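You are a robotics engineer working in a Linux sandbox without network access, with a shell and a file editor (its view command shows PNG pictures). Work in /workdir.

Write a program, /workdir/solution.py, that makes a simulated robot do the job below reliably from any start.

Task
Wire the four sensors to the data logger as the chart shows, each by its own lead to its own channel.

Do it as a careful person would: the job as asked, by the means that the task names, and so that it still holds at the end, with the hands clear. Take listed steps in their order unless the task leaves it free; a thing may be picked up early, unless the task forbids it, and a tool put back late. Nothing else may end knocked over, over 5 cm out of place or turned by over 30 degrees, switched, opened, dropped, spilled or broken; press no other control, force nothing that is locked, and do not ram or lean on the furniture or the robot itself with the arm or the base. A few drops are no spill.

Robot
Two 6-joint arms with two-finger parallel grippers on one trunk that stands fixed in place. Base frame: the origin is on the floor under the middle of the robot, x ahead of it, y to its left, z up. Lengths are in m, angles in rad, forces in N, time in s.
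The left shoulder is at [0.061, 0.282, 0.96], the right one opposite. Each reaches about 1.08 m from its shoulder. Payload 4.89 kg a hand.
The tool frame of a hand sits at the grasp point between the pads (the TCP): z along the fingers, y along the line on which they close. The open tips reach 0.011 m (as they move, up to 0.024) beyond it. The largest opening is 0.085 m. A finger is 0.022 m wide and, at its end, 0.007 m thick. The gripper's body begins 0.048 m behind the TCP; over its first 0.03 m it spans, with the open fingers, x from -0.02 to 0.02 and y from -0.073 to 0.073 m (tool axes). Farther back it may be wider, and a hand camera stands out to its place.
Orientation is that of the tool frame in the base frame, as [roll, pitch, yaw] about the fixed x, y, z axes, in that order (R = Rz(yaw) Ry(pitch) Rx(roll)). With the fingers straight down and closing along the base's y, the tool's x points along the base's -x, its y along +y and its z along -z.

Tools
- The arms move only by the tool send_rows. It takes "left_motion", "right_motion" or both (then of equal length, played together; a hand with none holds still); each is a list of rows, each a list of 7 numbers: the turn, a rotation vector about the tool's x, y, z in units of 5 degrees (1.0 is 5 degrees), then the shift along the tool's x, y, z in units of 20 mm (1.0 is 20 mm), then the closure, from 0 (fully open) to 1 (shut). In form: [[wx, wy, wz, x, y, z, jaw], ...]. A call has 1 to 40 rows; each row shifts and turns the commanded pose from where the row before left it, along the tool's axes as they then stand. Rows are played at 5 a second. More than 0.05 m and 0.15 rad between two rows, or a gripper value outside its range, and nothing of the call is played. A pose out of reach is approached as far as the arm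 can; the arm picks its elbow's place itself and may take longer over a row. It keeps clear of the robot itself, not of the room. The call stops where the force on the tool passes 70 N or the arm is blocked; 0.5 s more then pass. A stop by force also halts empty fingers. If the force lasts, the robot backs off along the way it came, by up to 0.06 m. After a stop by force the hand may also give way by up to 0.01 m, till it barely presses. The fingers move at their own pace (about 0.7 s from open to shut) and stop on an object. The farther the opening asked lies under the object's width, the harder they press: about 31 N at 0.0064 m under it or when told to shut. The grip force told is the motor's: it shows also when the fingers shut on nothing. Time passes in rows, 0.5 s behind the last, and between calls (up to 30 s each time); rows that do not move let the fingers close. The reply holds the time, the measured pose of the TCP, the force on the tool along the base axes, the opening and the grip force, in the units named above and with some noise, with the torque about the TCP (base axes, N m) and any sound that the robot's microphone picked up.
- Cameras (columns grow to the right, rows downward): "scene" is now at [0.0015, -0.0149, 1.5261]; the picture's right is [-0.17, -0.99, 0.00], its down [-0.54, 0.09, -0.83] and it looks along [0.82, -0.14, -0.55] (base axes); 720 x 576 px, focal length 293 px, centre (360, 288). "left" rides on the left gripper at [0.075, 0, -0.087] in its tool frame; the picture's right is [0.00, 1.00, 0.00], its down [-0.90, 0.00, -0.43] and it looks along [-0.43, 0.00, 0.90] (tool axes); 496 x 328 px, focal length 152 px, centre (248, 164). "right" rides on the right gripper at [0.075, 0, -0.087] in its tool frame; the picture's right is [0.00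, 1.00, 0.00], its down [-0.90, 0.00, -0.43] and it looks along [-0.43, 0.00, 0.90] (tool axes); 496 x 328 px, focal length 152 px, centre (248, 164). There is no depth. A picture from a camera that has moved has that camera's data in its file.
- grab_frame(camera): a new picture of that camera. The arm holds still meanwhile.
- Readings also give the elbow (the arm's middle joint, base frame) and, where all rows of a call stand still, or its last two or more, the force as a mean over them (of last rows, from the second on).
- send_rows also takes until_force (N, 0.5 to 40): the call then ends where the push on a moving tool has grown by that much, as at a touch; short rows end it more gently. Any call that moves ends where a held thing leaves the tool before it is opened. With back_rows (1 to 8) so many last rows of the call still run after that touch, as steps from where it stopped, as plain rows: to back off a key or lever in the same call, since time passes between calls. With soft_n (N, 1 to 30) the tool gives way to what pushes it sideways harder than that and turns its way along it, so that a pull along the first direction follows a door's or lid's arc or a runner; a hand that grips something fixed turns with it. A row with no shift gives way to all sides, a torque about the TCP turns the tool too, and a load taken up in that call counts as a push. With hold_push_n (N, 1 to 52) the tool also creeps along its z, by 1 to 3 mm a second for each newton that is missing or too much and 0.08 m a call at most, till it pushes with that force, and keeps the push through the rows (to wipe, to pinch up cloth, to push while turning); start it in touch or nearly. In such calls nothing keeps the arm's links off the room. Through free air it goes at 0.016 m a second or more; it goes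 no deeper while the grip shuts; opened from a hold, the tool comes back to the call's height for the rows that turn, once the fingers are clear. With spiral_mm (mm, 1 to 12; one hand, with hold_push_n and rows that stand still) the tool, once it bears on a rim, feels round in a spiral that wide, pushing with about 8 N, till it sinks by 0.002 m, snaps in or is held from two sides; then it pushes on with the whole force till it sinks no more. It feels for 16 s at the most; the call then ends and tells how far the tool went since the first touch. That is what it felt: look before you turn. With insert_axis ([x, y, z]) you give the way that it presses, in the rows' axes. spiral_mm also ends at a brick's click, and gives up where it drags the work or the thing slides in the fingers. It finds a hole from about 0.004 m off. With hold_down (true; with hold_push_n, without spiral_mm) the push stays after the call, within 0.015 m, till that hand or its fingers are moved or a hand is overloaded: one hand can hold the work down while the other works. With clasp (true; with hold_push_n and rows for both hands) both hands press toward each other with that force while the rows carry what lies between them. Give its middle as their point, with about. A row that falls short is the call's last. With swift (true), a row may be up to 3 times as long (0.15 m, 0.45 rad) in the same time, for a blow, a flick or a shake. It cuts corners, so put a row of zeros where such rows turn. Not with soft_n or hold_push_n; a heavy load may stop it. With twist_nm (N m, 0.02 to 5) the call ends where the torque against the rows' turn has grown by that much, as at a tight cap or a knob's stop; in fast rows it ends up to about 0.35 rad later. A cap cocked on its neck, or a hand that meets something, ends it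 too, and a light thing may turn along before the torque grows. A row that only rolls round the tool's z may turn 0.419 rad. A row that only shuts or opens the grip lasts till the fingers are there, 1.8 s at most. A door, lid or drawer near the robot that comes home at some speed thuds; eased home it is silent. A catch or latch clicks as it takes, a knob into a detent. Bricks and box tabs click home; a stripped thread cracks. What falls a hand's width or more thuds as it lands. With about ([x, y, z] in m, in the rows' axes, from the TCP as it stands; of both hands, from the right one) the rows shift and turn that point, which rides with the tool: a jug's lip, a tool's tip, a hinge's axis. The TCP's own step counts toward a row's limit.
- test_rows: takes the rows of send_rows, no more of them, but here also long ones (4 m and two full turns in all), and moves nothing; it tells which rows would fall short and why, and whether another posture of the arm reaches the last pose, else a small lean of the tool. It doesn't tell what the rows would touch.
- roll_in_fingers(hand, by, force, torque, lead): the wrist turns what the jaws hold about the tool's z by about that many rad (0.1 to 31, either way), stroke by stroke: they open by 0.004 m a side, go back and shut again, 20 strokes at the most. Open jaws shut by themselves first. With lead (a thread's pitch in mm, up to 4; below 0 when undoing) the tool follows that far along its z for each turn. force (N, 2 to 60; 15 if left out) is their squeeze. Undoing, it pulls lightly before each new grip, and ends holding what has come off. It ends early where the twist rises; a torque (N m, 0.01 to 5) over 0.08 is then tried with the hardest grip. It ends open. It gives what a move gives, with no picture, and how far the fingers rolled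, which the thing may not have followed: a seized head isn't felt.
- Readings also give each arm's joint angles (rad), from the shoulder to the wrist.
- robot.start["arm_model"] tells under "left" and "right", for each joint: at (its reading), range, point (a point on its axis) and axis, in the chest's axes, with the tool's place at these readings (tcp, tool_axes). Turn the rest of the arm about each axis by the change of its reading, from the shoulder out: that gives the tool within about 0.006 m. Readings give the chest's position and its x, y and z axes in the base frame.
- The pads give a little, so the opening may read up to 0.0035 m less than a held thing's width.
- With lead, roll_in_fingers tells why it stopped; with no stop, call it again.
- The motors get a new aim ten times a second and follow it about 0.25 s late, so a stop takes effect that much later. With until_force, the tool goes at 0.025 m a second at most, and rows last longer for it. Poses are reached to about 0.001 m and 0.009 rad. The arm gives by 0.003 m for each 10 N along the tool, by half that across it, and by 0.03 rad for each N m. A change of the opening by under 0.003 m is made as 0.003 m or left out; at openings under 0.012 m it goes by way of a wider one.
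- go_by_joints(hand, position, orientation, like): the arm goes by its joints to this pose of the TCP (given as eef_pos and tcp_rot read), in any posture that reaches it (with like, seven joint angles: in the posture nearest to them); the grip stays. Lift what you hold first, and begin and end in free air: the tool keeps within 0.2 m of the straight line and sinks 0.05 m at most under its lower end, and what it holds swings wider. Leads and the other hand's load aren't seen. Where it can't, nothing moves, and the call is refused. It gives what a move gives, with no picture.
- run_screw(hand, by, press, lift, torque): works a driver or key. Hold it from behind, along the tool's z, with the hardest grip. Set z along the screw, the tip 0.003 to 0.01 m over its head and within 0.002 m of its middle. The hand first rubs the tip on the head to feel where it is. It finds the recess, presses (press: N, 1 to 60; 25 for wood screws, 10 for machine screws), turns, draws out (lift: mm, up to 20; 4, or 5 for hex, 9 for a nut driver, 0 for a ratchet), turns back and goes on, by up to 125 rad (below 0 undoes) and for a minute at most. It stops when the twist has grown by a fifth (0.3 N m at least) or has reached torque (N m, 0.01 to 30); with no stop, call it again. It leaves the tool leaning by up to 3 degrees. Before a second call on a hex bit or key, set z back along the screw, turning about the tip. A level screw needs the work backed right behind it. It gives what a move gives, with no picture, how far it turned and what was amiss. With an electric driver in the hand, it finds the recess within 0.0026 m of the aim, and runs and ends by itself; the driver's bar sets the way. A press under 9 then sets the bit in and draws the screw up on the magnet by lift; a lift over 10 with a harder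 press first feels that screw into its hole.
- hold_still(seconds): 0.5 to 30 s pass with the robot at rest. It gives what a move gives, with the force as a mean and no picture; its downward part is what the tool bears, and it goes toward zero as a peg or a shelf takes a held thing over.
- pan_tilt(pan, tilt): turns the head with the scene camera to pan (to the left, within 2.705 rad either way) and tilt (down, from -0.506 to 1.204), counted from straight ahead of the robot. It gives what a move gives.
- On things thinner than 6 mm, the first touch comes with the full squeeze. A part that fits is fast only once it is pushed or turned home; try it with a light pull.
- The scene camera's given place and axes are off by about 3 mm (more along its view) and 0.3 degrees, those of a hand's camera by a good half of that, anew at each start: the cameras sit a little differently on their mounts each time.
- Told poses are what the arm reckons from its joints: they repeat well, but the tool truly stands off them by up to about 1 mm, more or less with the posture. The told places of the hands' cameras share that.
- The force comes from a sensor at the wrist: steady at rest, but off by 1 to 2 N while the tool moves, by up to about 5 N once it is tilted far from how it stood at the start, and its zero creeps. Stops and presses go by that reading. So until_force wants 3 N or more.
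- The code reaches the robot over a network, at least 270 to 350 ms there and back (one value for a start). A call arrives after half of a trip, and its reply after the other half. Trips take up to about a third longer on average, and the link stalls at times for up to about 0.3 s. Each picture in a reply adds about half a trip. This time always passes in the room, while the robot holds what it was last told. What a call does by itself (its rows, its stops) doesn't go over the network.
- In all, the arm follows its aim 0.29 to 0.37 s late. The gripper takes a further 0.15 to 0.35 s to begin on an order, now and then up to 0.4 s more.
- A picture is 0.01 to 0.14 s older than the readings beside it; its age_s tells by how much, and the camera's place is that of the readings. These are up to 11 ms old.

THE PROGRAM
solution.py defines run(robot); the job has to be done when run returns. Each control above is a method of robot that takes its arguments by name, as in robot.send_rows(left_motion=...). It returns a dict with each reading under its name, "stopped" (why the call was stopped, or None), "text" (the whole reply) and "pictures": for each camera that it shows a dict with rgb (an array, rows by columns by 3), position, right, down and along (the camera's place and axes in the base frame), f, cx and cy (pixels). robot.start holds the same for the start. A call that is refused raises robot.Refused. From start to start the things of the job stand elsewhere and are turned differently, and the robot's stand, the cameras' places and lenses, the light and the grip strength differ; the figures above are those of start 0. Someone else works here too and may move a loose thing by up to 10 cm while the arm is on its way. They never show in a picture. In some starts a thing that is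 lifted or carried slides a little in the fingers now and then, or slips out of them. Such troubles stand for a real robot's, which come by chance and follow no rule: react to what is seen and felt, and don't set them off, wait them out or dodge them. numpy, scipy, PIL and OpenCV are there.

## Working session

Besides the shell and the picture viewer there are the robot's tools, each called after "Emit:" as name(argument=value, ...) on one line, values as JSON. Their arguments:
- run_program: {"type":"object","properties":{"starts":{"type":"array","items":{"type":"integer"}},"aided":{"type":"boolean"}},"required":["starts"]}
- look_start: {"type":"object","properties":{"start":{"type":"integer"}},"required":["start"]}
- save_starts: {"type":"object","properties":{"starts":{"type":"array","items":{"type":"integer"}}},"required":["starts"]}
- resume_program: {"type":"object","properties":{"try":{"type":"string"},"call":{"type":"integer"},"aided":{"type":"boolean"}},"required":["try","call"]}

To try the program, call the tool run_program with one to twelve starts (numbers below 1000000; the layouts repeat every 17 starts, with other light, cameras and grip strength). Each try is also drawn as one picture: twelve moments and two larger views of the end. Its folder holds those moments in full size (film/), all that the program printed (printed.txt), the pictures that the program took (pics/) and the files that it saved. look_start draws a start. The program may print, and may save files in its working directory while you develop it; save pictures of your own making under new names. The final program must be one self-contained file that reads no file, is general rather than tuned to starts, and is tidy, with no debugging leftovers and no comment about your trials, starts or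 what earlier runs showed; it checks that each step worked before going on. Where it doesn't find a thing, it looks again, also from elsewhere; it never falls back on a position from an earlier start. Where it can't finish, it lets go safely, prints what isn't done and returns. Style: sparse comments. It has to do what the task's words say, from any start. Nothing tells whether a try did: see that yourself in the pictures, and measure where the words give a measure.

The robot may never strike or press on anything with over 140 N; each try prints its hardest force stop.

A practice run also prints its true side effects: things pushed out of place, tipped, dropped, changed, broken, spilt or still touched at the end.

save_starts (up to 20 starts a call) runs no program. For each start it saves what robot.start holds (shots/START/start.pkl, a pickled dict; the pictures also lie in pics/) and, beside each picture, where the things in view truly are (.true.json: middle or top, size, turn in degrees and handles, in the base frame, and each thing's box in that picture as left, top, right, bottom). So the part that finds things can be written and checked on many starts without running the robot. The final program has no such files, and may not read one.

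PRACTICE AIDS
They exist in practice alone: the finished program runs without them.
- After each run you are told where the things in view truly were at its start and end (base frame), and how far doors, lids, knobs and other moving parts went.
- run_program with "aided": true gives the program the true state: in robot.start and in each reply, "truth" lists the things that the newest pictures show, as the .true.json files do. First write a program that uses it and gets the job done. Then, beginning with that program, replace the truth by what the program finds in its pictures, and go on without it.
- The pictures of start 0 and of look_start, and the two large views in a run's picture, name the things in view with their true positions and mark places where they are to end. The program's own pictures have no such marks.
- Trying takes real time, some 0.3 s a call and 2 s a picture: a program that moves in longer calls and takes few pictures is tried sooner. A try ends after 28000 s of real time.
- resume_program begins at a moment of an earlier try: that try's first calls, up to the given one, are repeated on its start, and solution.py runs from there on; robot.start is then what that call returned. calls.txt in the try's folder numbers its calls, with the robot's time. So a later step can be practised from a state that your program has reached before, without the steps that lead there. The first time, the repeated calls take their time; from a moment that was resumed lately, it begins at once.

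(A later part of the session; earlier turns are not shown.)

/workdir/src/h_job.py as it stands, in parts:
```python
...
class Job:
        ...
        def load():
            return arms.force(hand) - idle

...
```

Emit:
run_program(starts=[38,39,40,41,42,43,44,45,46])

```text
start 38: the program ran to its end; ended at 564 s after 231 calls; force stops 0; side effects: none; picture: runs/025_start38/film.png
truly, at the start (base frame, m): green lead middle [0.743, 0.039, 0.743]; green plug middle [0.761, 0.356, 0.747], turned -2.0 degrees; green plug middle [0.644, -0.248, 0.747], turned 156.0 degrees; yellow lead middle [0.702, -0.056, 0.744]; yellow plug middle [0.697, 0.264, 0.747], turned -171.0 degrees; yellow plug middle [0.715, -0.375, 0.747], turned -2.0 degrees; blue lead middle [0.803, 0.075, 0.743]; blue plug middle [0.828, 0.395, 0.747], turned -4.0 degrees; blue plug middle [0.778, -0.245, 0.747], turned 172.0 degrees; red lead middle [0.637, 0.007, 0.743]; red plug middle [0.651, 0.327, 0.747], turned 0.0 degrees; red plug middle [0.627, -0.314, 0.747], turned -176.0 degrees
truly, at the end (base frame, m): green lead middle [0.684, 0.093, 0.758]; green plug middle [0.836, 0.194, 0.788], turned 14.0 degrees; green plug middle [0.834, -0.055, 0.788], turned -91.0 degrees; yellow lead middle [0.68, -0.047, 0.761]; yellow plug middle [0.834, 0.077, 0.787], turned 97.0 degrees; yellow plug middle [0.836, -0.137, 0.788], turned 85.0 degrees; blue lead middle [0.717, 0.008, 0.759]; blue plug middle [0.835, 0.233, 0.788], turned -79.0 degrees; blue plug middle [0.834, -0.219, 0.788], turned -91.0 degrees; red lead middle [0.715, -0.071, 0.766]; red plug middle [0.834, 0.154, 0.788], turned -46.0 degrees; red plug middle [0.836, -0.301, 0.788], turned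 -90.0 degrees
OIL PRESSURE: green lead to CH 2
THROTTLE: yellow lead to CH 5
WHEEL SPEED: blue lead to CH 1
DAMPER TRAVEL: red lead to CH 3
All four sensors are wired.

start 39: the program ran to its end; ended at 649 s after 275 calls; force stops 0; side effects: none; picture: runs/025_start39/film.png
truly, at the start (base frame, m): green lead middle [0.827, 0.106, 0.744]; green plug middle [0.909, 0.415, 0.747], turned 168.0 degrees; green plug middle [0.778, -0.206, 0.747], turned 1.0 degrees; yellow lead middle [0.838, 0.035, 0.743]; yellow plug middle [0.78, 0.344, 0.747], turned 4.0 degrees; yellow plug middle [0.878, -0.271, 0.747], turned -11.0 degrees; blue lead middle [0.853, -0.011, 0.744]; blue plug middle [0.868, 0.308, 0.747], turned 2.0 degrees; blue plug middle [0.816, -0.327, 0.747], turned 177.0 degrees; red lead middle [0.721, 0.068, 0.743]; red plug middle [0.741, 0.388, 0.747], turned 176.0 degrees; red plug middle [0.701, -0.252, 0.747], turned 176.0 degrees
truly, at the end (base frame, m): green lead middle [0.782, 0.096, 0.763]; green plug middle [0.886, 0.244, 0.788], turned -90.0 degrees; green plug middle [0.884, -0.005, 0.789], turned -90.0 degrees; yellow lead middle [0.815, 0.006, 0.759]; yellow plug middle [0.886, 0.127, 0.787], turned 97.0 degrees; yellow plug middle [0.885, -0.087, 0.788], turned -53.0 degrees; blue lead middle [0.792, 0.041, 0.762]; blue plug middle [0.885, 0.282, 0.787], turned 95.0 degrees; blue plug middle [0.885, -0.169, 0.788], turned 88.0 degrees; red lead middle [0.769, -0.019, 0.76]; red plug middle [0.886, 0.205, 0.788], turned -86.0 degrees; red plug middle [0.886, -0.251, 0.788], turned -89.0 degrees
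OIL PRESSURE: green lead to CH 2
THROTTLE: yellow lead to CH 5
WHEEL SPEED: blue lead to CH 1
DAMPER TRAVEL: red lead to CH 3
All four sensors are wired.

start 40: the program ran to its end; ended at 675 s after 277 calls; force stops 0; side effects: none; picture: runs/025_start40/film.png
truly, at the start (base frame, m): green lead middle [0.69, -0.052, 0.743]; green plug middle [0.698, 0.269, 0.747], turned 178.0 degrees; green plug middle [0.683, -0.372, 0.747], turned 178.0 degrees; yellow lead middle [0.798, -0.085, 0.744]; yellow plug middle [0.801, 0.233, 0.747], turned -171.0 degrees; yellow plug middle [0.774, -0.402, 0.747], turned -13.0 degrees; blue lead middle [0.801, -0.206, 0.747]; blue plug middle [0.787, 0.115, 0.747], turned -1.0 degrees; blue plug middle [0.823, -0.527, 0.747], turned -176.0 degrees; red lead middle [0.668, -0.228, 0.743]; red plug middle [0.677, 0.092, 0.747], turned 178.0 degrees; red plug middle [0.659, -0.549, 0.747], turned 178.0 degrees
truly, at the end (base frame, m): green lead middle [0.68, -0.09, 0.758]; green plug middle [0.836, 0.044, 0.788], turned -54.0 degrees; green plug middle [0.836, -0.205, 0.788], turned -94.0 degrees; yellow lead middle [0.729, -0.11, 0.764]; yellow plug middle [0.836, -0.073, 0.788], turned 97.0 degrees; yellow plug middle [0.835, -0.287, 0.788], turned 90.0 degrees; blue lead middle [0.723, -0.148, 0.76]; blue plug middle [0.836, 0.083, 0.788], turned -91.0 degrees; blue plug middle [0.834, -0.369, 0.788], turned -90.0 degrees; red lead middle [0.718, -0.218, 0.762]; red plug middle [0.836, 0.005, 0.787], turned 70.0 degrees; red plug middle [0.836, -0.451, 0.788], turned -90.0 degrees
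OIL PRESSURE: green lead to CH 2
THROTTLE: yellow lead to CH 5
WHEEL SPEED: blue lead to CH 1
DAMPER TRAVEL: red lead to CH 3
All four sensors are wired.

start 41: the program ran to its end; ended at 763 s after 309 calls; force stops 0; side effects: none; picture: runs/025_start41/film.png
truly, at the start (base frame, m): green lead middle [0.852, -0.043, 0.743]; green plug middle [0.813, 0.276, 0.747], turned -79.0 degrees; green plug middle [0.892, -0.361, 0.747], turned -173.0 degrees; yellow lead middle [0.713, 0.099, 0.743]; yellow plug middle [0.735, 0.419, 0.747], turned 176.0 degrees; yellow plug middle [0.689, -0.221, 0.747], turned 173.0 degrees; blue lead middle [0.816, 0.03, 0.743]; blue plug middle [0.825, 0.35, 0.747], turned -1.0 degrees; blue plug middle [0.809, -0.291, 0.747], turned 36.0 degrees; red lead middle [0.787, -0.07, 0.744]; red plug middle [0.86, 0.233, 0.747], turned 160.0 degrees; red plug middle [0.8, -0.387, 0.747], turned 6.0 degrees
truly, at the end (base frame, m): green lead middle [0.782, 0.056, 0.768]; green plug middle [0.884, 0.244, 0.788], turned 90.0 degrees; green plug middle [0.886, -0.005, 0.788], turned -94.0 degrees; yellow lead middle [0.729, 0.012, 0.759]; yellow plug middle [0.885, 0.127, 0.788], turned 127.0 degrees; yellow plug middle [0.886, -0.087, 0.788], turned 91.0 degrees; blue lead middle [0.773, 0.061, 0.757]; blue plug middle [0.886, 0.282, 0.788], turned -92.0 degrees; blue plug middle [0.885, -0.169, 0.787], turned -100.0 degrees; red lead middle [0.777, -0.041, 0.761]; red plug middle [0.886, 0.204, 0.788], turned 96.0 degrees; red plug middle [0.884, -0.251, 0.787], turned 79.0 degrees
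OIL PRESSURE: green lead to CH 2
THROTTLE: yellow lead to CH 5
WHEEL SPEED: blue lead to CH 1
DAMPER TRAVEL: red lead to CH 3
All four sensors are wired.

start 42: the program ran to its end; ended at 596 s after 249 calls; force stops 0; side effects: none; picture: runs/025_start42/film.png
truly, at the start (base frame, m): green lead middle [0.797, 0.012, 0.743]; green plug middle [0.815, 0.332, 0.747], turned 176.0 degrees; green plug middle [0.78, -0.308, 0.747], turned -178.0 degrees; yellow lead middle [0.756, -0.168, 0.746]; yellow plug middle [0.762, 0.118, 0.747], turned 145.0 degrees; yellow plug middle [0.83, -0.466, 0.747], turned -1.0 degrees; blue lead middle [0.875, -0.099, 0.743]; blue plug middle [0.863, 0.221, 0.747], turned 3.0 degrees; blue plug middle [0.889, -0.42, 0.747], turned 180.0 degrees; red lead middle [0.708, -0.047, 0.743]; red plug middle [0.738, 0.272, 0.747], turned 174.0 degrees; red plug middle [0.678, -0.366, 0.747], turned 174.0 degrees
truly, at the end (base frame, m): green lead middle [0.733, 0.025, 0.759]; green plug middle [0.886, 0.144, 0.788], turned -80.0 degrees; green plug middle [0.885, -0.105, 0.788], turned -92.0 degrees; yellow lead middle [0.733, -0.107, 0.758]; yellow plug middle [0.886, 0.027, 0.788], turned 86.0 degrees; yellow plug middle [0.886, -0.187, 0.788], turned -86.0 degrees; blue lead middle [0.767, -0.042, 0.758]; blue plug middle [0.886, 0.183, 0.788], turned -87.0 degrees; blue plug middle [0.885, -0.269, 0.787], turned -102.0 degrees; red lead middle [0.766, -0.121, 0.765]; red plug middle [0.886, 0.104, 0.788], turned -46.0 degrees; red plug middle [0.884, -0.351, 0.788], turned -87.0 degrees
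OIL PRESSURE: green lead to CH 2
THROTTLE: yellow lead to CH 5
WHEEL SPEED: blue lead to CH 1
DAMPER TRAVEL: red lead to CH 3
All four sensors are wired.

start 43: the program ran to its end; ended at 572 s after 239 calls; force stops 0; side effects: none; picture: runs/025_start43/film.png
truly, at the start (base frame, m): green lead middle [0.785, 0.009, 0.743]; green plug middle [0.761, 0.325, 0.747], turned -3.0 degrees; green plug middle [0.808, -0.309, 0.747], turned -175.0 degrees; yellow lead middle [0.786, -0.048, 0.744]; yellow plug middle [0.803, 0.265, 0.747], turned 11.0 degrees; yellow plug middle [0.757, -0.365, 0.747], turned 177.0 degrees; blue lead middle [0.85, -0.035, 0.743]; blue plug middle [0.845, 0.285, 0.747], turned 1.0 degrees; blue plug middle [0.855, -0.356, 0.747], turned 169.0 degrees; red lead middle [0.702, 0.034, 0.743]; red plug middle [0.692, 0.354, 0.747], turned -179.0 degrees; red plug middle [0.712, -0.287, 0.747], turned -178.0 degrees
truly, at the end (base frame, m): green lead middle [0.737, -0.02, 0.758]; green plug middle [0.884, 0.143, 0.787], turned -22.0 degrees; green plug middle [0.885, -0.105, 0.788], turned -94.0 degrees; yellow lead middle [0.758, -0.032, 0.761]; yellow plug middle [0.884, 0.027, 0.788], turned -107.0 degrees; yellow plug middle [0.885, -0.187, 0.788], turned 90.0 degrees; blue lead middle [0.77, -0.041, 0.761]; blue plug middle [0.886, 0.183, 0.788], turned 91.0 degrees; blue plug middle [0.886, -0.269, 0.788], turned -85.0 degrees; red lead middle [0.768, -0.118, 0.763]; red plug middle [0.885, 0.104, 0.787], turned -6.0 degrees; red plug middle [0.886, -0.351, 0.788], turned -89.0 degrees
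OIL PRESSURE: green lead to CH 2
THROTTLE: yellow lead to CH 5
WHEEL SPEED: blue lead to CH 1
DAMPER TRAVEL: red lead to CH 3
All four sensors are wired.

start 44: the program ran to its end; ended at 644 s after 266 calls; force stops 0; side effects: none; picture: runs/025_start44/film.png
truly, at the start (base frame, m): green lead middle [0.755, 0.013, 0.743]; green plug middle [0.792, 0.332, 0.747], turned 173.0 degrees; green plug middle [0.719, -0.306, 0.747], turned 173.0 degrees; yellow lead middle [0.723, -0.063, 0.743]; yellow plug middle [0.749, 0.257, 0.747], turned 174.0 degrees; yellow plug middle [0.688, -0.381, 0.747], turned -24.0 degrees; blue lead middle [0.81, -0.097, 0.743]; blue plug middle [0.801, 0.223, 0.747], turned 2.0 degrees; blue plug middle [0.819, -0.418, 0.747], turned 19.0 degrees; red lead middle [0.688, -0.141, 0.743]; red plug middle [0.671, 0.179, 0.747], turned 17.0 degrees; red plug middle [0.706, -0.461, 0.747], turned -179.0 degrees
truly, at the end (base frame, m): green lead middle [0.704, -0.008, 0.756]; green plug middle [0.836, 0.144, 0.788], turned 75.0 degrees; green plug middle [0.835, -0.106, 0.788], turned -88.0 degrees; yellow lead middle [0.694, -0.04, 0.758]; yellow plug middle [0.836, 0.027, 0.788], turned 94.0 degrees; yellow plug middle [0.834, -0.187, 0.788], turned 91.0 degrees; blue lead middle [0.722, -0.045, 0.757]; blue plug middle [0.835, 0.182, 0.787], turned 84.0 degrees; blue plug middle [0.834, -0.269, 0.788], turned 90.0 degrees; red lead middle [0.718, -0.12, 0.76]; red plug middle [0.834, 0.104, 0.787], turned -8.0 degrees; red plug middle [0.834, -0.351, 0.788], turned -89.0 degrees
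OIL PRESSURE: green lead to CH 2
THROTTLE: yellow lead to CH 5
WHEEL SPEED: blue lead to CH 1
DAMPER TRAVEL: red lead to CH 3
All four sensors are wired.

start 45: the program ran to its end; ended at 818 s after 329 calls; force stops 0; side effects: none; picture: runs/025_start45/film.png
truly, at the start (base frame, m): green lead middle [0.799, -0.066, 0.743]; green plug middle [0.812, 0.254, 0.747], turned 177.0 degrees; green plug middle [0.789, -0.385, 0.747], turned 178.0 degrees; yellow lead middle [0.845, -0.196, 0.745]; yellow plug middle [0.838, 0.124, 0.747], turned 2.0 degrees; yellow plug middle [0.86, -0.515, 0.747], turned -173.0 degrees; blue lead middle [0.815, -0.084, 0.744]; blue plug middle [0.758, 0.23, 0.747], turned 8.0 degrees; blue plug middle [0.868, -0.4, 0.747], turned -173.0 degrees; red lead middle [0.737, -0.205, 0.743]; red plug middle [0.715, 0.115, 0.747], turned -177.0 degrees; red plug middle [0.759, -0.525, 0.747], turned -176.0 degrees
truly, at the end (base frame, m): green lead middle [0.8, -0.111, 0.766]; green plug middle [0.885, 0.094, 0.788], turned -91.0 degrees; green plug middle [0.886, -0.155, 0.788], turned 25.0 degrees; yellow lead middle [0.791, -0.138, 0.764]; yellow plug middle [0.884, -0.023, 0.787], turned 114.0 degrees; yellow plug middle [0.886, -0.237, 0.788], turned -91.0 degrees; blue lead middle [0.768, -0.093, 0.759]; blue plug middle [0.886, 0.133, 0.788], turned -86.0 degrees; blue plug middle [0.884, -0.319, 0.788], turned -90.0 degrees; red lead middle [0.768, -0.171, 0.761]; red plug middle [0.886, 0.055, 0.788], turned 29.0 degrees; red plug middle [0.885, -0.401, 0.788], turned -90.0 degrees; channel chart middle [1.128, -0.26, 0.873], turned -75.0 degrees
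OIL PRESSURE: green lead to CH 2
THROTTLE: yellow lead to CH 5
WHEEL SPEED: blue lead to CH 1
DAMPER TRAVEL: red lead to CH 3
All four sensors are wired.

start 46: the program ran to its end; ended at 668 s after 266 calls; force stops 0; side effects: none; picture: runs/025_start46/film.png
truly, at the start (base frame, m): green lead middle [0.833, -0.006, 0.743]; green plug middle [0.849, 0.315, 0.747], turned 177.0 degrees; green plug middle [0.818, -0.326, 0.747], turned 177.0 degrees; yellow lead middle [0.65, -0.004, 0.743]; yellow plug middle [0.654, 0.317, 0.747], turned 178.0 degrees; yellow plug middle [0.645, -0.325, 0.747], turned 177.0 degrees; blue lead middle [0.804, -0.106, 0.743]; blue plug middle [0.8, 0.215, 0.747], turned 1.0 degrees; blue plug middle [0.809, -0.427, 0.747], turned 178.0 degrees; red lead middle [0.683, -0.136, 0.743]; red plug middle [0.676, 0.185, 0.747], turned -179.0 degrees; red plug middle [0.691, -0.456, 0.747], turned -179.0 degrees
truly, at the end (base frame, m): green lead middle [0.773, 0.047, 0.765]; green plug middle [0.834, 0.143, 0.788], turned 90.0 degrees; green plug middle [0.835, -0.106, 0.788], turned -85.0 degrees; yellow lead middle [0.674, -0.082, 0.759]; yellow plug middle [0.835, 0.027, 0.788], turned -77.0 degrees; yellow plug middle [0.834, -0.187, 0.788], turned -90.0 degrees; blue lead middle [0.721, -0.045, 0.761]; blue plug middle [0.835, 0.182, 0.787], turned 109.0 degrees; blue plug middle [0.835, -0.269, 0.788], turned 87.0 degrees; red lead middle [0.718, -0.12, 0.761]; red plug middle [0.836, 0.104, 0.788], turned -53.0 degrees; red plug middle [0.836, -0.351, 0.788], turned -85.0 degrees
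OIL PRESSURE: green lead to CH 2
THROTTLE: yellow lead to CH 5
WHEEL SPEED: blue lead to CH 1
DAMPER TRAVEL: red lead to CH 3
All four sensors are wired.
```

```bash
cd /workdir; cmp solution.py final.py && echo same; python3 lint.py; ls runs | tail -10; ls runs/025_start45; ls runs/025_start45/film
```

```text
same
unused def run
024_start21
025_start38
025_start39
025_start40
025_start41
025_start42
025_start43
025_start44
025_start45
025_start46
calls.txt
film
film.png
pics
printed.txt
solution.py
00_0s.png
01_27s.png
02_66s.png
03_95s.png
04_123s.png
05_181s.png
06_230s.png
07_343s.png
08_433s.png
09_544s.png
10_753s.png
11_818s.png
```

View /workdir/runs/025_start45/film.png

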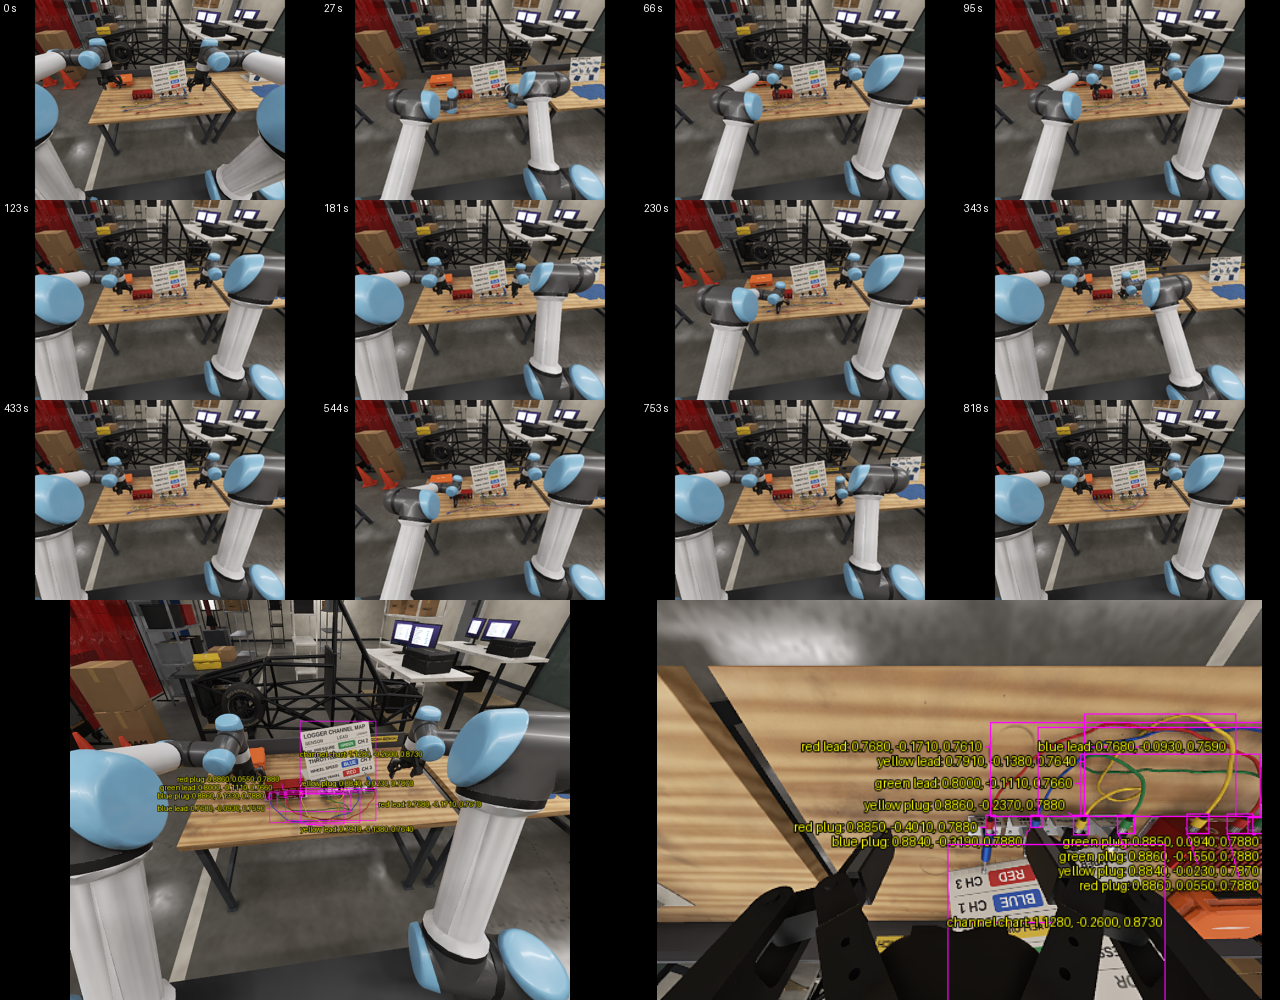

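```bash
cd /workdir; python3 - <<'E'
from PIL import Image, ImageDraw
import glob,json
fs=sorted(glob.glob('runs/025_start45/film/*.png'))
im0=Image.open(fs[0]); print(im0.size)
W,H=im0.size
box=(int(W*.36),int(H*.27),int(W*.70),int(H*.56))
w,h=box[2]-box[0],box[3]-box[1]
s=400/w
out=Image.new('RGB',(1600,int(h*s)*3))
for k,f in enumerate(fs):
    c=Image.open(f).convert('RGB').crop(box).resize((400,int(h*s)),Image.LANCZOS); ImageDraw.Draw(c).text((3,3),f.split('/')[-1],(255,255,0))
    out.paste(c,((k%4)*400,(k//4)*int(h*s)))
out.save('v/chart45.png')
E
ls shots | head -30; for f in shots/11/*/*.true.json shots/11/*.true.json; do [ -f $f ] && python3 -c "
import json,sys
d=json.load(open('$f')); t=d['things'] if isinstance(d,dict) else d
print('$f',[x['name'] for x in t])"; done; head -30 runs/025_start45/calls.txt | cut -c1-150
```

```text
(640, 400)
0
1
10
11
12
13
14
15
16
2
3
4
5
6
7
8
9
shots/11/pics/000_left.true.json ['green lead', 'green plug', 'green plug', 'yellow lead', 'yellow plug', 'yellow plug', 'blue lead', 'blue plug', 'blue plug', 'red lead', 'red plug', 'red plug']
shots/11/pics/000_right.true.json ['green lead', 'green plug', 'green plug', 'yellow lead', 'yellow plug', 'yellow plug', 'blue lead', 'blue plug', 'blue plug', 'red lead', 'red plug', 'red plug']
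shots/11/pics/000_scene.true.json ['green lead', 'green plug', 'green plug', 'yellow lead', 'yellow plug', 'yellow plug', 'blue lead', 'blue plug', 'blue plug', 'red lead', 'red plug', 'red plug']
1 2.6 s send_rows
2 3.1 s grab_frame
3 3.6 s grab_frame
4 5.8 s send_rows
5 6.2 s grab_frame
6 6.7 s grab_frame
7 9.3 s send_rows
8 9.7 s grab_frame
9 10.2 s grab_frame
10 13.4 s send_rows
11 13.8 s grab_frame
12 16.4 s send_rows
13 16.7 s grab_frame
14 19.3 s send_rows
15 19.7 s grab_frame
16 27.1 s send_rows
17 27.5 s grab_frame
18 29.6 s send_rows
19 30.0 s grab_frame
20 32.2 s send_rows
21 32.5 s grab_frame
22 38.3 s send_rows
23 40.7 s send_rows
24 41.1 s grab_frame
25 44.7 s send_rows
26 45.1 s grab_frame
27 47.5 s send_rows
28 47.9 s grab_frame
29 50.4 s send_rows
30 50.8 s grab_frame
```

View /workdir/v/chart45.png

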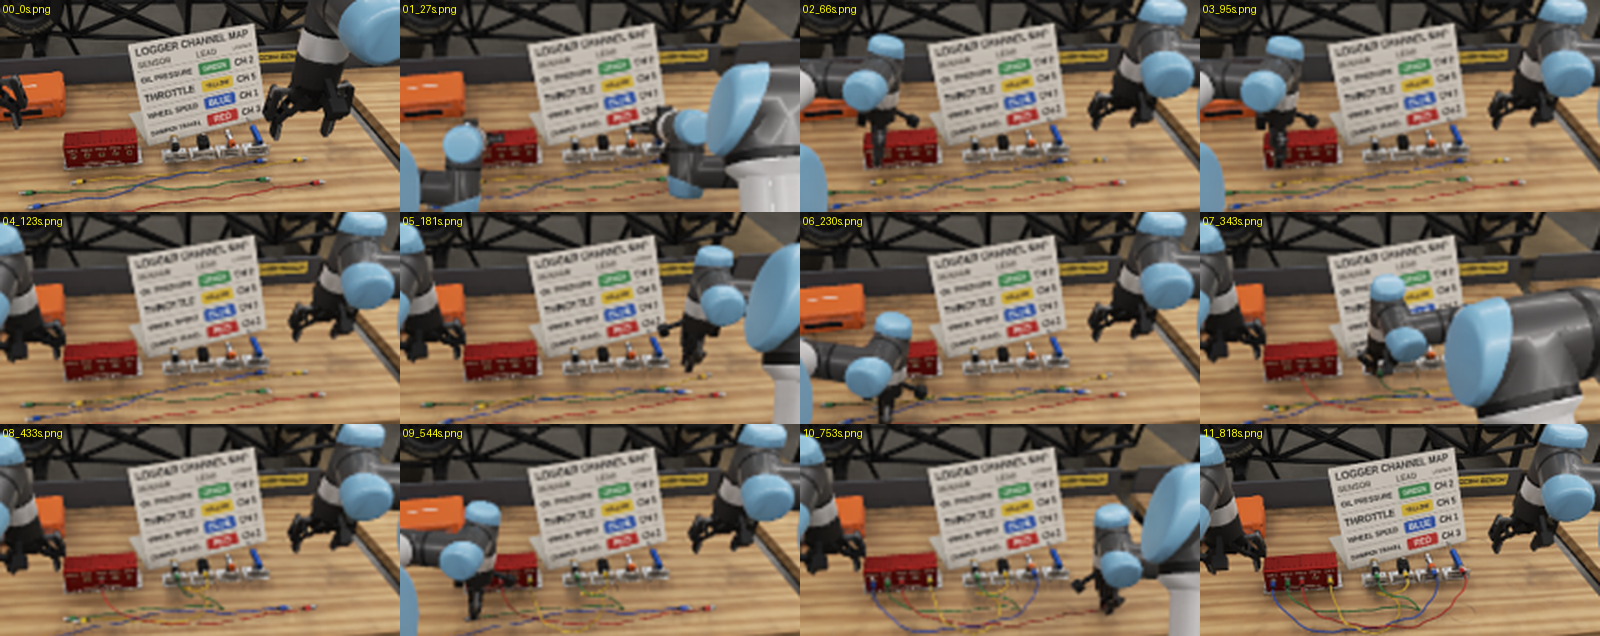

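```bash
cd /workdir; python3 - <<'E'
import cv2,glob,json,numpy as np
np.set_printoptions(precision=3,suppress=True)
for st in (45,41,39):
    fs=sorted(glob.glob(f'runs/025_start{st}/film/*.png'))
    a,b=[np.float32(cv2.imread(f,0)) for f in (fs[0],fs[-1])]
    if st==45:
        W,H=640,400; s=400/(0.34*W)
        x0,y0=int(W*.36+135/s),int(H*.27+28/s); x1,y1=int(W*.36+250/s),int(H*.27+125/s)
        M=np.eye(2,3,dtype=np.float32)
        cc,M=cv2.findTransformECC(a[y0:y1,x0:x1],b[y0:y1,x0:x1],M,cv2.MOTION_EUCLIDEAN)
        print('chart first->last',cc,M.ravel())
    js=sorted(glob.glob(f'runs/025_start{st}/pics/*.json'))
    P=[]
    for j in js:
        d=json.load(open(j))
        if 'position' in d and 'scene' not in j: P.append((j.split('/')[-1],np.array(d['position'])))
    P.sort(key=lambda p:-p[1][0])
    print(st,len(P),[(n,p) for n,p in P[:4]])
E
cat runs/025_start45/printed.txt; grep -l "chart middle" -r runs/*/printed.txt 2>/dev/null | head
```

```text
chart first->last 0.9996538986165311 [ 1.    -0.     0.022  0.     1.    -0.01 ]
45 83 [('079_right.json', array([ 0.854, -0.303,  0.925])), ('047_left.json', array([0.846, 0.021, 0.924])), ('062_left.json', array([0.844, 0.023, 0.924])), ('035_right.json', array([ 0.84 , -0.207,  0.987]))]
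41 77 [('078_right.json', array([ 0.866, -0.208,  0.923])), ('035_right.json', array([ 0.839, -0.053,  0.988])), ('038_right.json', array([ 0.829, -0.122,  1.027])), ('094_right.json', array([ 0.826, -0.321,  0.925]))]
39 68 [('083_right.json', array([ 0.898, -0.168,  0.924])), ('096_right.json', array([ 0.895, -0.167,  0.924])), ('166_left.json', array([0.883, 0.322, 0.925])), ('039_left.json', array([0.868, 0.208, 0.924]))]
OIL PRESSURE: green lead to CH 2
THROTTLE: yellow lead to CH 5
WHEEL SPEED: blue lead to CH 1
DAMPER TRAVEL: red lead to CH 3
All four sensors are wired.
```

Emit:
run_program(starts=[47,48,49,50,51,52,53,54])

```text
start 47: the program ran to its end; ended at 758 s after 306 calls; force stops 0; side effects: none; picture: runs/026_start47/film.png
truly, at the start (base frame, m): green lead middle [0.772, 0.097, 0.744]; green plug middle [0.708, 0.41, 0.747], turned 9.0 degrees; green plug middle [0.821, -0.216, 0.747], turned 178.0 degrees; yellow lead middle [0.727, -0.038, 0.743]; yellow plug middle [0.706, 0.281, 0.747], turned -170.0 degrees; yellow plug middle [0.731, -0.358, 0.747], turned 178.0 degrees; blue lead middle [0.814, -0.083, 0.743]; blue plug middle [0.817, 0.237, 0.747], turned 0.0 degrees; blue plug middle [0.811, -0.404, 0.747], turned 177.0 degrees; red lead middle [0.779, 0.072, 0.744]; red plug middle [0.78, 0.393, 0.747], turned 3.0 degrees; red plug middle [0.77, -0.249, 0.747], turned 180.0 degrees
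truly, at the end (base frame, m): green lead middle [0.741, -0.017, 0.764]; green plug middle [0.836, 0.193, 0.788], turned -87.0 degrees; green plug middle [0.835, -0.056, 0.788], turned 98.0 degrees; yellow lead middle [0.676, -0.034, 0.76]; yellow plug middle [0.836, 0.077, 0.788], turned -34.0 degrees; yellow plug middle [0.836, -0.137, 0.788], turned -87.0 degrees; blue lead middle [0.749, -0.022, 0.76]; blue plug middle [0.835, 0.232, 0.788], turned 107.0 degrees; blue plug middle [0.835, -0.219, 0.788], turned 98.0 degrees; red lead middle [0.748, -0.039, 0.762]; red plug middle [0.836, 0.155, 0.788], turned 85.0 degrees; red plug middle [0.834, -0.3, 0.788], turned -94.0 degrees
OIL PRESSURE: green lead to CH 2
THROTTLE: yellow lead to CH 5
WHEEL SPEED: blue lead to CH 1
DAMPER TRAVEL: red lead to CH 3
All four sensors are wired.

start 48: the program ran to its end; ended at 633 s after 265 calls; force stops 0; side effects: none; picture: runs/026_start48/film.png
truly, at the start (base frame, m): green lead middle [0.803, -0.052, 0.744]; green plug middle [0.829, 0.259, 0.747], turned 10.0 degrees; green plug middle [0.737, -0.36, 0.747], turned 180.0 degrees; yellow lead middle [0.8, -0.043, 0.743]; yellow plug middle [0.762, 0.271, 0.747], turned -1.0 degrees; yellow plug middle [0.812, -0.355, 0.747], turned -10.0 degrees; blue lead middle [0.775, -0.087, 0.744]; blue plug middle [0.739, 0.23, 0.747], turned 2.0 degrees; blue plug middle [0.797, -0.406, 0.747], turned 175.0 degrees; red lead middle [0.694, -0.153, 0.743]; red plug middle [0.675, 0.168, 0.747], turned -177.0 degrees; red plug middle [0.712, -0.473, 0.747], turned -177.0 degrees
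truly, at the end (base frame, m): green lead middle [0.727, -0.071, 0.763]; green plug middle [0.836, 0.094, 0.788], turned -92.0 degrees; green plug middle [0.836, -0.156, 0.788], turned 100.0 degrees; yellow lead middle [0.712, -0.114, 0.764]; yellow plug middle [0.835, -0.022, 0.789], turned 75.0 degrees; yellow plug middle [0.835, -0.237, 0.788], turned -89.0 degrees; blue lead middle [0.723, -0.113, 0.759]; blue plug middle [0.835, 0.132, 0.788], turned -78.0 degrees; blue plug middle [0.836, -0.319, 0.788], turned -91.0 degrees; red lead middle [0.718, -0.168, 0.76]; red plug middle [0.835, 0.055, 0.787], turned 17.0 degrees; red plug middle [0.836, -0.401, 0.788], turned -89.0 degrees; channel chart middle [1.061, -0.282, 0.873], turned -93.0 degrees
OIL PRESSURE: green lead to CH 2
THROTTLE: yellow lead to CH 5
WHEEL SPEED: blue lead to CH 1
DAMPER TRAVEL: red lead to CH 3
All four sensors are wired.

start 49: the program ran to its end; ended at 807 s after 324 calls; force stops 0; side effects: none; picture: runs/026_start49/film.png
truly, at the start (base frame, m): green lead middle [0.871, -0.079, 0.743]; green plug middle [0.875, 0.241, 0.747], turned 73.0 degrees; green plug middle [0.874, -0.399, 0.747], turned -173.0 degrees; yellow lead middle [0.839, 0.029, 0.744]; yellow plug middle [0.789, 0.345, 0.747], turned -172.0 degrees; yellow plug middle [0.888, -0.287, 0.747], turned 4.0 degrees; blue lead middle [0.757, 0.067, 0.743]; blue plug middle [0.694, 0.382, 0.747], turned 12.0 degrees; blue plug middle [0.821, -0.247, 0.747], turned -171.0 degrees; red lead middle [0.685, -0.01, 0.743]; red plug middle [0.677, 0.31, 0.747], turned -179.0 degrees; red plug middle [0.694, -0.331, 0.747], turned -179.0 degrees
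truly, at the end (base frame, m): green lead middle [0.758, 0.017, 0.76]; green plug middle [0.885, 0.194, 0.787], turned -23.0 degrees; green plug middle [0.884, -0.056, 0.788], turned -90.0 degrees; yellow lead middle [0.752, 0.016, 0.76]; yellow plug middle [0.885, 0.077, 0.788], turned 88.0 degrees; yellow plug middle [0.885, -0.137, 0.787], turned -15.0 degrees; blue lead middle [0.768, 0.005, 0.762]; blue plug middle [0.886, 0.232, 0.788], turned 73.0 degrees; blue plug middle [0.885, -0.219, 0.788], turned 126.0 degrees; red lead middle [0.772, -0.057, 0.768]; red plug middle [0.886, 0.155, 0.788], turned -87.0 degrees; red plug middle [0.885, -0.301, 0.788], turned -90.0 degrees
OIL PRESSURE: green lead to CH 2
THROTTLE: yellow lead to CH 5
WHEEL SPEED: blue lead to CH 1
DAMPER TRAVEL: red lead to CH 3
All four sensors are wired.

start 50: the program ran to its end; ended at 677 s after 278 calls; force stops 0; side effects: none; picture: runs/026_start50/film.png
truly, at the start (base frame, m): green lead middle [0.648, 0.09, 0.743]; green plug middle [0.669, 0.41, 0.747], turned 170.0 degrees; green plug middle [0.629, -0.23, 0.747], turned 175.0 degrees; yellow lead middle [0.737, 0.116, 0.743]; yellow plug middle [0.757, 0.432, 0.747], turned -175.0 degrees; yellow plug middle [0.706, -0.201, 0.747], turned -9.0 degrees; blue lead middle [0.76, 0.073, 0.744]; blue plug middle [0.709, 0.382, 0.747], turned 177.0 degrees; blue plug middle [0.814, -0.238, 0.747], turned 9.0 degrees; red lead middle [0.695, -0.015, 0.744]; red plug middle [0.638, 0.301, 0.747], turned -162.0 degrees; red plug middle [0.747, -0.331, 0.747], turned 10.0 degrees
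truly, at the end (base frame, m): green lead middle [0.68, 0.104, 0.759]; green plug middle [0.836, 0.243, 0.788], turned 58.0 degrees; green plug middle [0.835, -0.005, 0.788], turned -84.0 degrees; yellow lead middle [0.721, 0.086, 0.763]; yellow plug middle [0.835, 0.127, 0.788], turned 106.0 degrees; yellow plug middle [0.834, -0.087, 0.788], turned 90.0 degrees; blue lead middle [0.72, 0.057, 0.758]; blue plug middle [0.836, 0.283, 0.788], turned 87.0 degrees; blue plug middle [0.834, -0.169, 0.788], turned 91.0 degrees; red lead middle [0.72, -0.021, 0.76]; red plug middle [0.836, 0.205, 0.788], turned 77.0 degrees; red plug middle [0.835, -0.251, 0.788], turned -86.0 degrees
OIL PRESSURE: green lead to CH 2
THROTTLE: yellow lead to CH 5
WHEEL SPEED: blue lead to CH 1
DAMPER TRAVEL: red lead to CH 3
All four sensors are wired.

start 51: the program ran to its end; ended at 658 s after 277 calls; force stops 0; side effects: none; picture: runs/026_start51/film.png
truly, at the start (base frame, m): green lead middle [0.832, -0.101, 0.743]; green plug middle [0.825, 0.22, 0.747], turned 7.0 degrees; green plug middle [0.835, -0.421, 0.747], turned -179.0 degrees; yellow lead middle [0.758, -0.012, 0.743]; yellow plug middle [0.722, 0.305, 0.747], turned -173.0 degrees; yellow plug middle [0.803, -0.329, 0.747], turned -172.0 degrees; blue lead middle [0.805, -0.026, 0.746]; blue plug middle [0.845, 0.293, 0.747], turned 177.0 degrees; blue plug middle [0.759, -0.345, 0.747], turned -10.0 degrees; red lead middle [0.695, -0.102, 0.743]; red plug middle [0.718, 0.218, 0.747], turned 175.0 degrees; red plug middle [0.671, -0.422, 0.747], turned 176.0 degrees
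truly, at the end (base frame, m): green lead middle [0.726, -0.046, 0.765]; green plug middle [0.836, 0.144, 0.788], turned -87.0 degrees; green plug middle [0.834, -0.106, 0.789], turned -82.0 degrees; yellow lead middle [0.737, -0.089, 0.762]; yellow plug middle [0.836, 0.027, 0.788], turned -95.0 degrees; yellow plug middle [0.834, -0.186, 0.788], turned 93.0 degrees; blue lead middle [0.738, -0.04, 0.759]; blue plug middle [0.835, 0.183, 0.788], turned 94.0 degrees; blue plug middle [0.835, -0.269, 0.788], turned 90.0 degrees; red lead middle [0.717, -0.124, 0.763]; red plug middle [0.835, 0.104, 0.788], turned -135.0 degrees; red plug middle [0.835, -0.351, 0.788], turned 91.0 degrees
OIL PRESSURE: green lead to CH 2
THROTTLE: yellow lead to CH 5
WHEEL SPEED: blue lead to CH 1
DAMPER TRAVEL: red lead to CH 3
All four sensors are wired.

start 52: the program ran to its end; ended at 697 s after 279 calls; force stops 0; side effects: none; picture: runs/026_start52/film.png
truly, at the start (base frame, m): green lead middle [0.807, -0.064, 0.743]; green plug middle [0.781, 0.255, 0.747], turned -176.0 degrees; green plug middle [0.833, -0.383, 0.747], turned -175.0 degrees; yellow lead middle [0.711, -0.077, 0.743]; yellow plug middle [0.698, 0.244, 0.747], turned -179.0 degrees; yellow plug middle [0.724, -0.397, 0.747], turned 180.0 degrees; blue lead middle [0.802, -0.165, 0.744]; blue plug middle [0.805, 0.156, 0.747], turned -176.0 degrees; blue plug middle [0.797, -0.486, 0.747], turned 0.0 degrees; red lead middle [0.657, -0.175, 0.743]; red plug middle [0.653, 0.145, 0.747], turned 180.0 degrees; red plug middle [0.66, -0.496, 0.747], turned -180.0 degrees
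truly, at the end (base frame, m): green lead middle [0.73, -0.091, 0.769]; green plug middle [0.834, 0.094, 0.788], turned -91.0 degrees; green plug middle [0.835, -0.156, 0.788], turned 49.0 degrees; yellow lead middle [0.69, -0.149, 0.758]; yellow plug middle [0.835, -0.023, 0.788], turned 6.0 degrees; yellow plug middle [0.836, -0.237, 0.788], turned -87.0 degrees; blue lead middle [0.725, -0.103, 0.758]; blue plug middle [0.835, 0.133, 0.788], turned 89.0 degrees; blue plug middle [0.835, -0.319, 0.787], turned -64.0 degrees; red lead middle [0.717, -0.171, 0.761]; red plug middle [0.835, 0.054, 0.787], turned -20.0 degrees; red plug middle [0.834, -0.401, 0.788], turned -105.0 degrees
OIL PRESSURE: green lead to CH 2
THROTTLE: yellow lead to CH 5
WHEEL SPEED: blue lead to CH 1
DAMPER TRAVEL: red lead to CH 3
All four sensors are wired.

start 53: the program ran to its end; ended at 657 s after 268 calls; force stops 0; side effects: none; picture: runs/026_start53/film.png
truly, at the start (base frame, m): green lead middle [0.792, -0.01, 0.743]; green plug middle [0.761, 0.308, 0.747], turned -166.0 degrees; green plug middle [0.798, -0.33, 0.747], turned 179.0 degrees; yellow lead middle [0.817, 0.116, 0.744]; yellow plug middle [0.786, 0.433, 0.747], turned -169.0 degrees; yellow plug middle [0.886, -0.192, 0.747], turned 20.0 degrees; blue lead middle [0.856, 0.046, 0.743]; blue plug middle [0.846, 0.361, 0.747], turned 1.0 degrees; blue plug middle [0.862, -0.266, 0.747], turned -165.0 degrees; red lead middle [0.719, 0.068, 0.743]; red plug middle [0.708, 0.389, 0.747], turned -179.0 degrees; red plug middle [0.731, -0.252, 0.747], turned -178.0 degrees
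truly, at the end (base frame, m): green lead middle [0.73, 0.097, 0.761]; green plug middle [0.886, 0.244, 0.788], turned -107.0 degrees; green plug middle [0.884, -0.005, 0.788], turned 76.0 degrees; yellow lead middle [0.744, 0.062, 0.763]; yellow plug middle [0.884, 0.127, 0.788], turned 90.0 degrees; yellow plug middle [0.886, -0.087, 0.788], turned 84.0 degrees; blue lead middle [0.767, 0.057, 0.759]; blue plug middle [0.884, 0.282, 0.788], turned -76.0 degrees; blue plug middle [0.886, -0.169, 0.788], turned -91.0 degrees; red lead middle [0.765, -0.02, 0.768]; red plug middle [0.886, 0.205, 0.788], turned -57.0 degrees; red plug middle [0.884, -0.251, 0.788], turned -87.0 degrees
OIL PRESSURE: green lead to CH 2
THROTTLE: yellow lead to CH 5
WHEEL SPEED: blue lead to CH 1
DAMPER TRAVEL: red lead to CH 3
All four sensors are wired.

start 54: the program ran to its end; ended at 762 s after 310 calls; force stops 0; side effects: none; picture: runs/026_start54/film.png
truly, at the start (base frame, m): green lead middle [0.843, -0.017, 0.744]; green plug middle [0.8, 0.298, 0.747], turned 6.0 degrees; green plug middle [0.87, -0.334, 0.747], turned -173.0 degrees; yellow lead middle [0.815, -0.161, 0.743]; yellow plug middle [0.77, 0.153, 0.747], turned 19.0 degrees; yellow plug middle [0.826, -0.481, 0.747], turned -178.0 degrees; blue lead middle [0.873, -0.092, 0.744]; blue plug middle [0.829, 0.223, 0.747], turned 11.0 degrees; blue plug middle [0.893, -0.409, 0.747], turned -174.0 degrees; red lead middle [0.735, -0.134, 0.743]; red plug middle [0.73, 0.187, 0.747], turned -180.0 degrees; red plug middle [0.74, -0.455, 0.747], turned -179.0 degrees
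truly, at the end (base frame, m): green lead middle [0.775, -0.043, 0.758]; green plug middle [0.885, 0.143, 0.788], turned 86.0 degrees; green plug middle [0.886, -0.106, 0.788], turned -88.0 degrees; yellow lead middle [0.742, -0.104, 0.758]; yellow plug middle [0.884, 0.026, 0.788], turned 83.0 degrees; yellow plug middle [0.885, -0.187, 0.788], turned -91.0 degrees; blue lead middle [0.767, -0.034, 0.757]; blue plug middle [0.884, 0.183, 0.788], turned -93.0 degrees; blue plug middle [0.884, -0.268, 0.788], turned 93.0 degrees; red lead middle [0.768, -0.114, 0.761]; red plug middle [0.886, 0.104, 0.788], turned 74.0 degrees; red plug middle [0.886, -0.351, 0.788], turned 98.0 degrees
OIL PRESSURE: green lead to CH 2
THROTTLE: yellow lead to CH 5
WHEEL SPEED: blue lead to CH 1
DAMPER TRAVEL: red lead to CH 3
All four sensors are wired.
```

```bash
cd /workdir; python3 - <<'E'
import cv2,glob,json,numpy as np
from PIL import Image, ImageDraw
np.set_printoptions(precision=3,suppress=True)
out=Image.new('RGB',(1600,800))
for k,st in enumerate(range(47,55)):
    fs=sorted(glob.glob(f'runs/026_start{st}/film/*.png'))
    c=Image.open(fs[-1]).convert('RGB').crop((200,70,460,330)).resize((400,400),Image.LANCZOS)
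    ImageDraw.Draw(c).text((3,3),f'start {st} end',(255,255,0)); out.paste(c,((k%4)*400,(k//4)*400))
out.save('v/ends.png')
for run in sorted(glob.glob('runs/02[56]_start*')):
    fs=sorted(glob.glob(run+'/film/*.png'))
    A,B=[cv2.imread(f) for f in (fs[0],fs[-1])]
    # the chart: largest pale blob near the picture's middle in both frames
    def pale(I):
        I=I.astype(int); return np.uint8((I.min(2)>120)&(I.max(2)-I.min(2)<45))
    m=cv2.morphologyEx(pale(A)&pale(B),cv2.MORPH_CLOSE,np.ones((5,5),np.uint8)); m[:95]=0; m[230:]=0; m[:,:230]=0; m[:,440:]=0
    n,lab,stt,_=cv2.connectedComponentsWithStats(m); i=1+stt[1:,4].argmax(); x,y,w,h=stt[i,:4]
    a,b=[np.float32(cv2.cvtColor(I,cv2.COLOR_BGR2GRAY))[y:y+h,x:x+w] for I in (A,B)]
    M=np.eye(2,3,dtype=np.float32)
    cc,M=cv2.findTransformECC(a,b,M,cv2.MOTION_TRANSLATION,(3,100,1e-5),cv2.erode(np.uint8(lab==i)[y:y+h,x:x+w],np.ones((3,3),np.uint8)),1)
    print(run[-7:],(int(x),int(y),int(w),int(h)),round(cc,3),M[:,2])
E
```

```text
start38 (302, 111, 77, 56) 0.98 [ 0.113 -0.025]
start39 (321, 124, 71, 50) 0.989 [ 0.03  -0.023]
start40 (292, 122, 74, 59) 1.0 [ 0.008 -0.004]
start41 (299, 167, 79, 63) 0.983 [0.129 0.014]
start42 (296, 122, 66, 68) 0.99 [ 0.086 -0.032]
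start43 (295, 169, 35, 37) 1.0 [ 0.001 -0.   ]
start44 (296, 114, 81, 66) 0.963 [0.113 0.015]
start45 (300, 121, 74, 74) 0.988 [ 0.014 -0.009]
start46 (314, 95, 94, 64) 0.991 [0.123 0.004]
start47 (327, 169, 82, 61) 0.897 [0.123 0.014]
start48 (325, 151, 77, 59) 0.997 [ 0.024 -0.016]
start49 (289, 95, 77, 62) 0.994 [ 0.142 -0.002]
start50 (297, 155, 61, 44) 0.992 [ 0.096 -0.008]
start51 (265, 95, 147, 30) 0.997 [0.12  0.001]
start52 (306, 95, 73, 47) 0.991 [ 0.116 -0.006]
start53 (283, 172, 79, 58) 0.956 [ 0.128 -0.003]
start54 (320, 174, 73, 56) 0.975 [ 0.124 -0.027]
```

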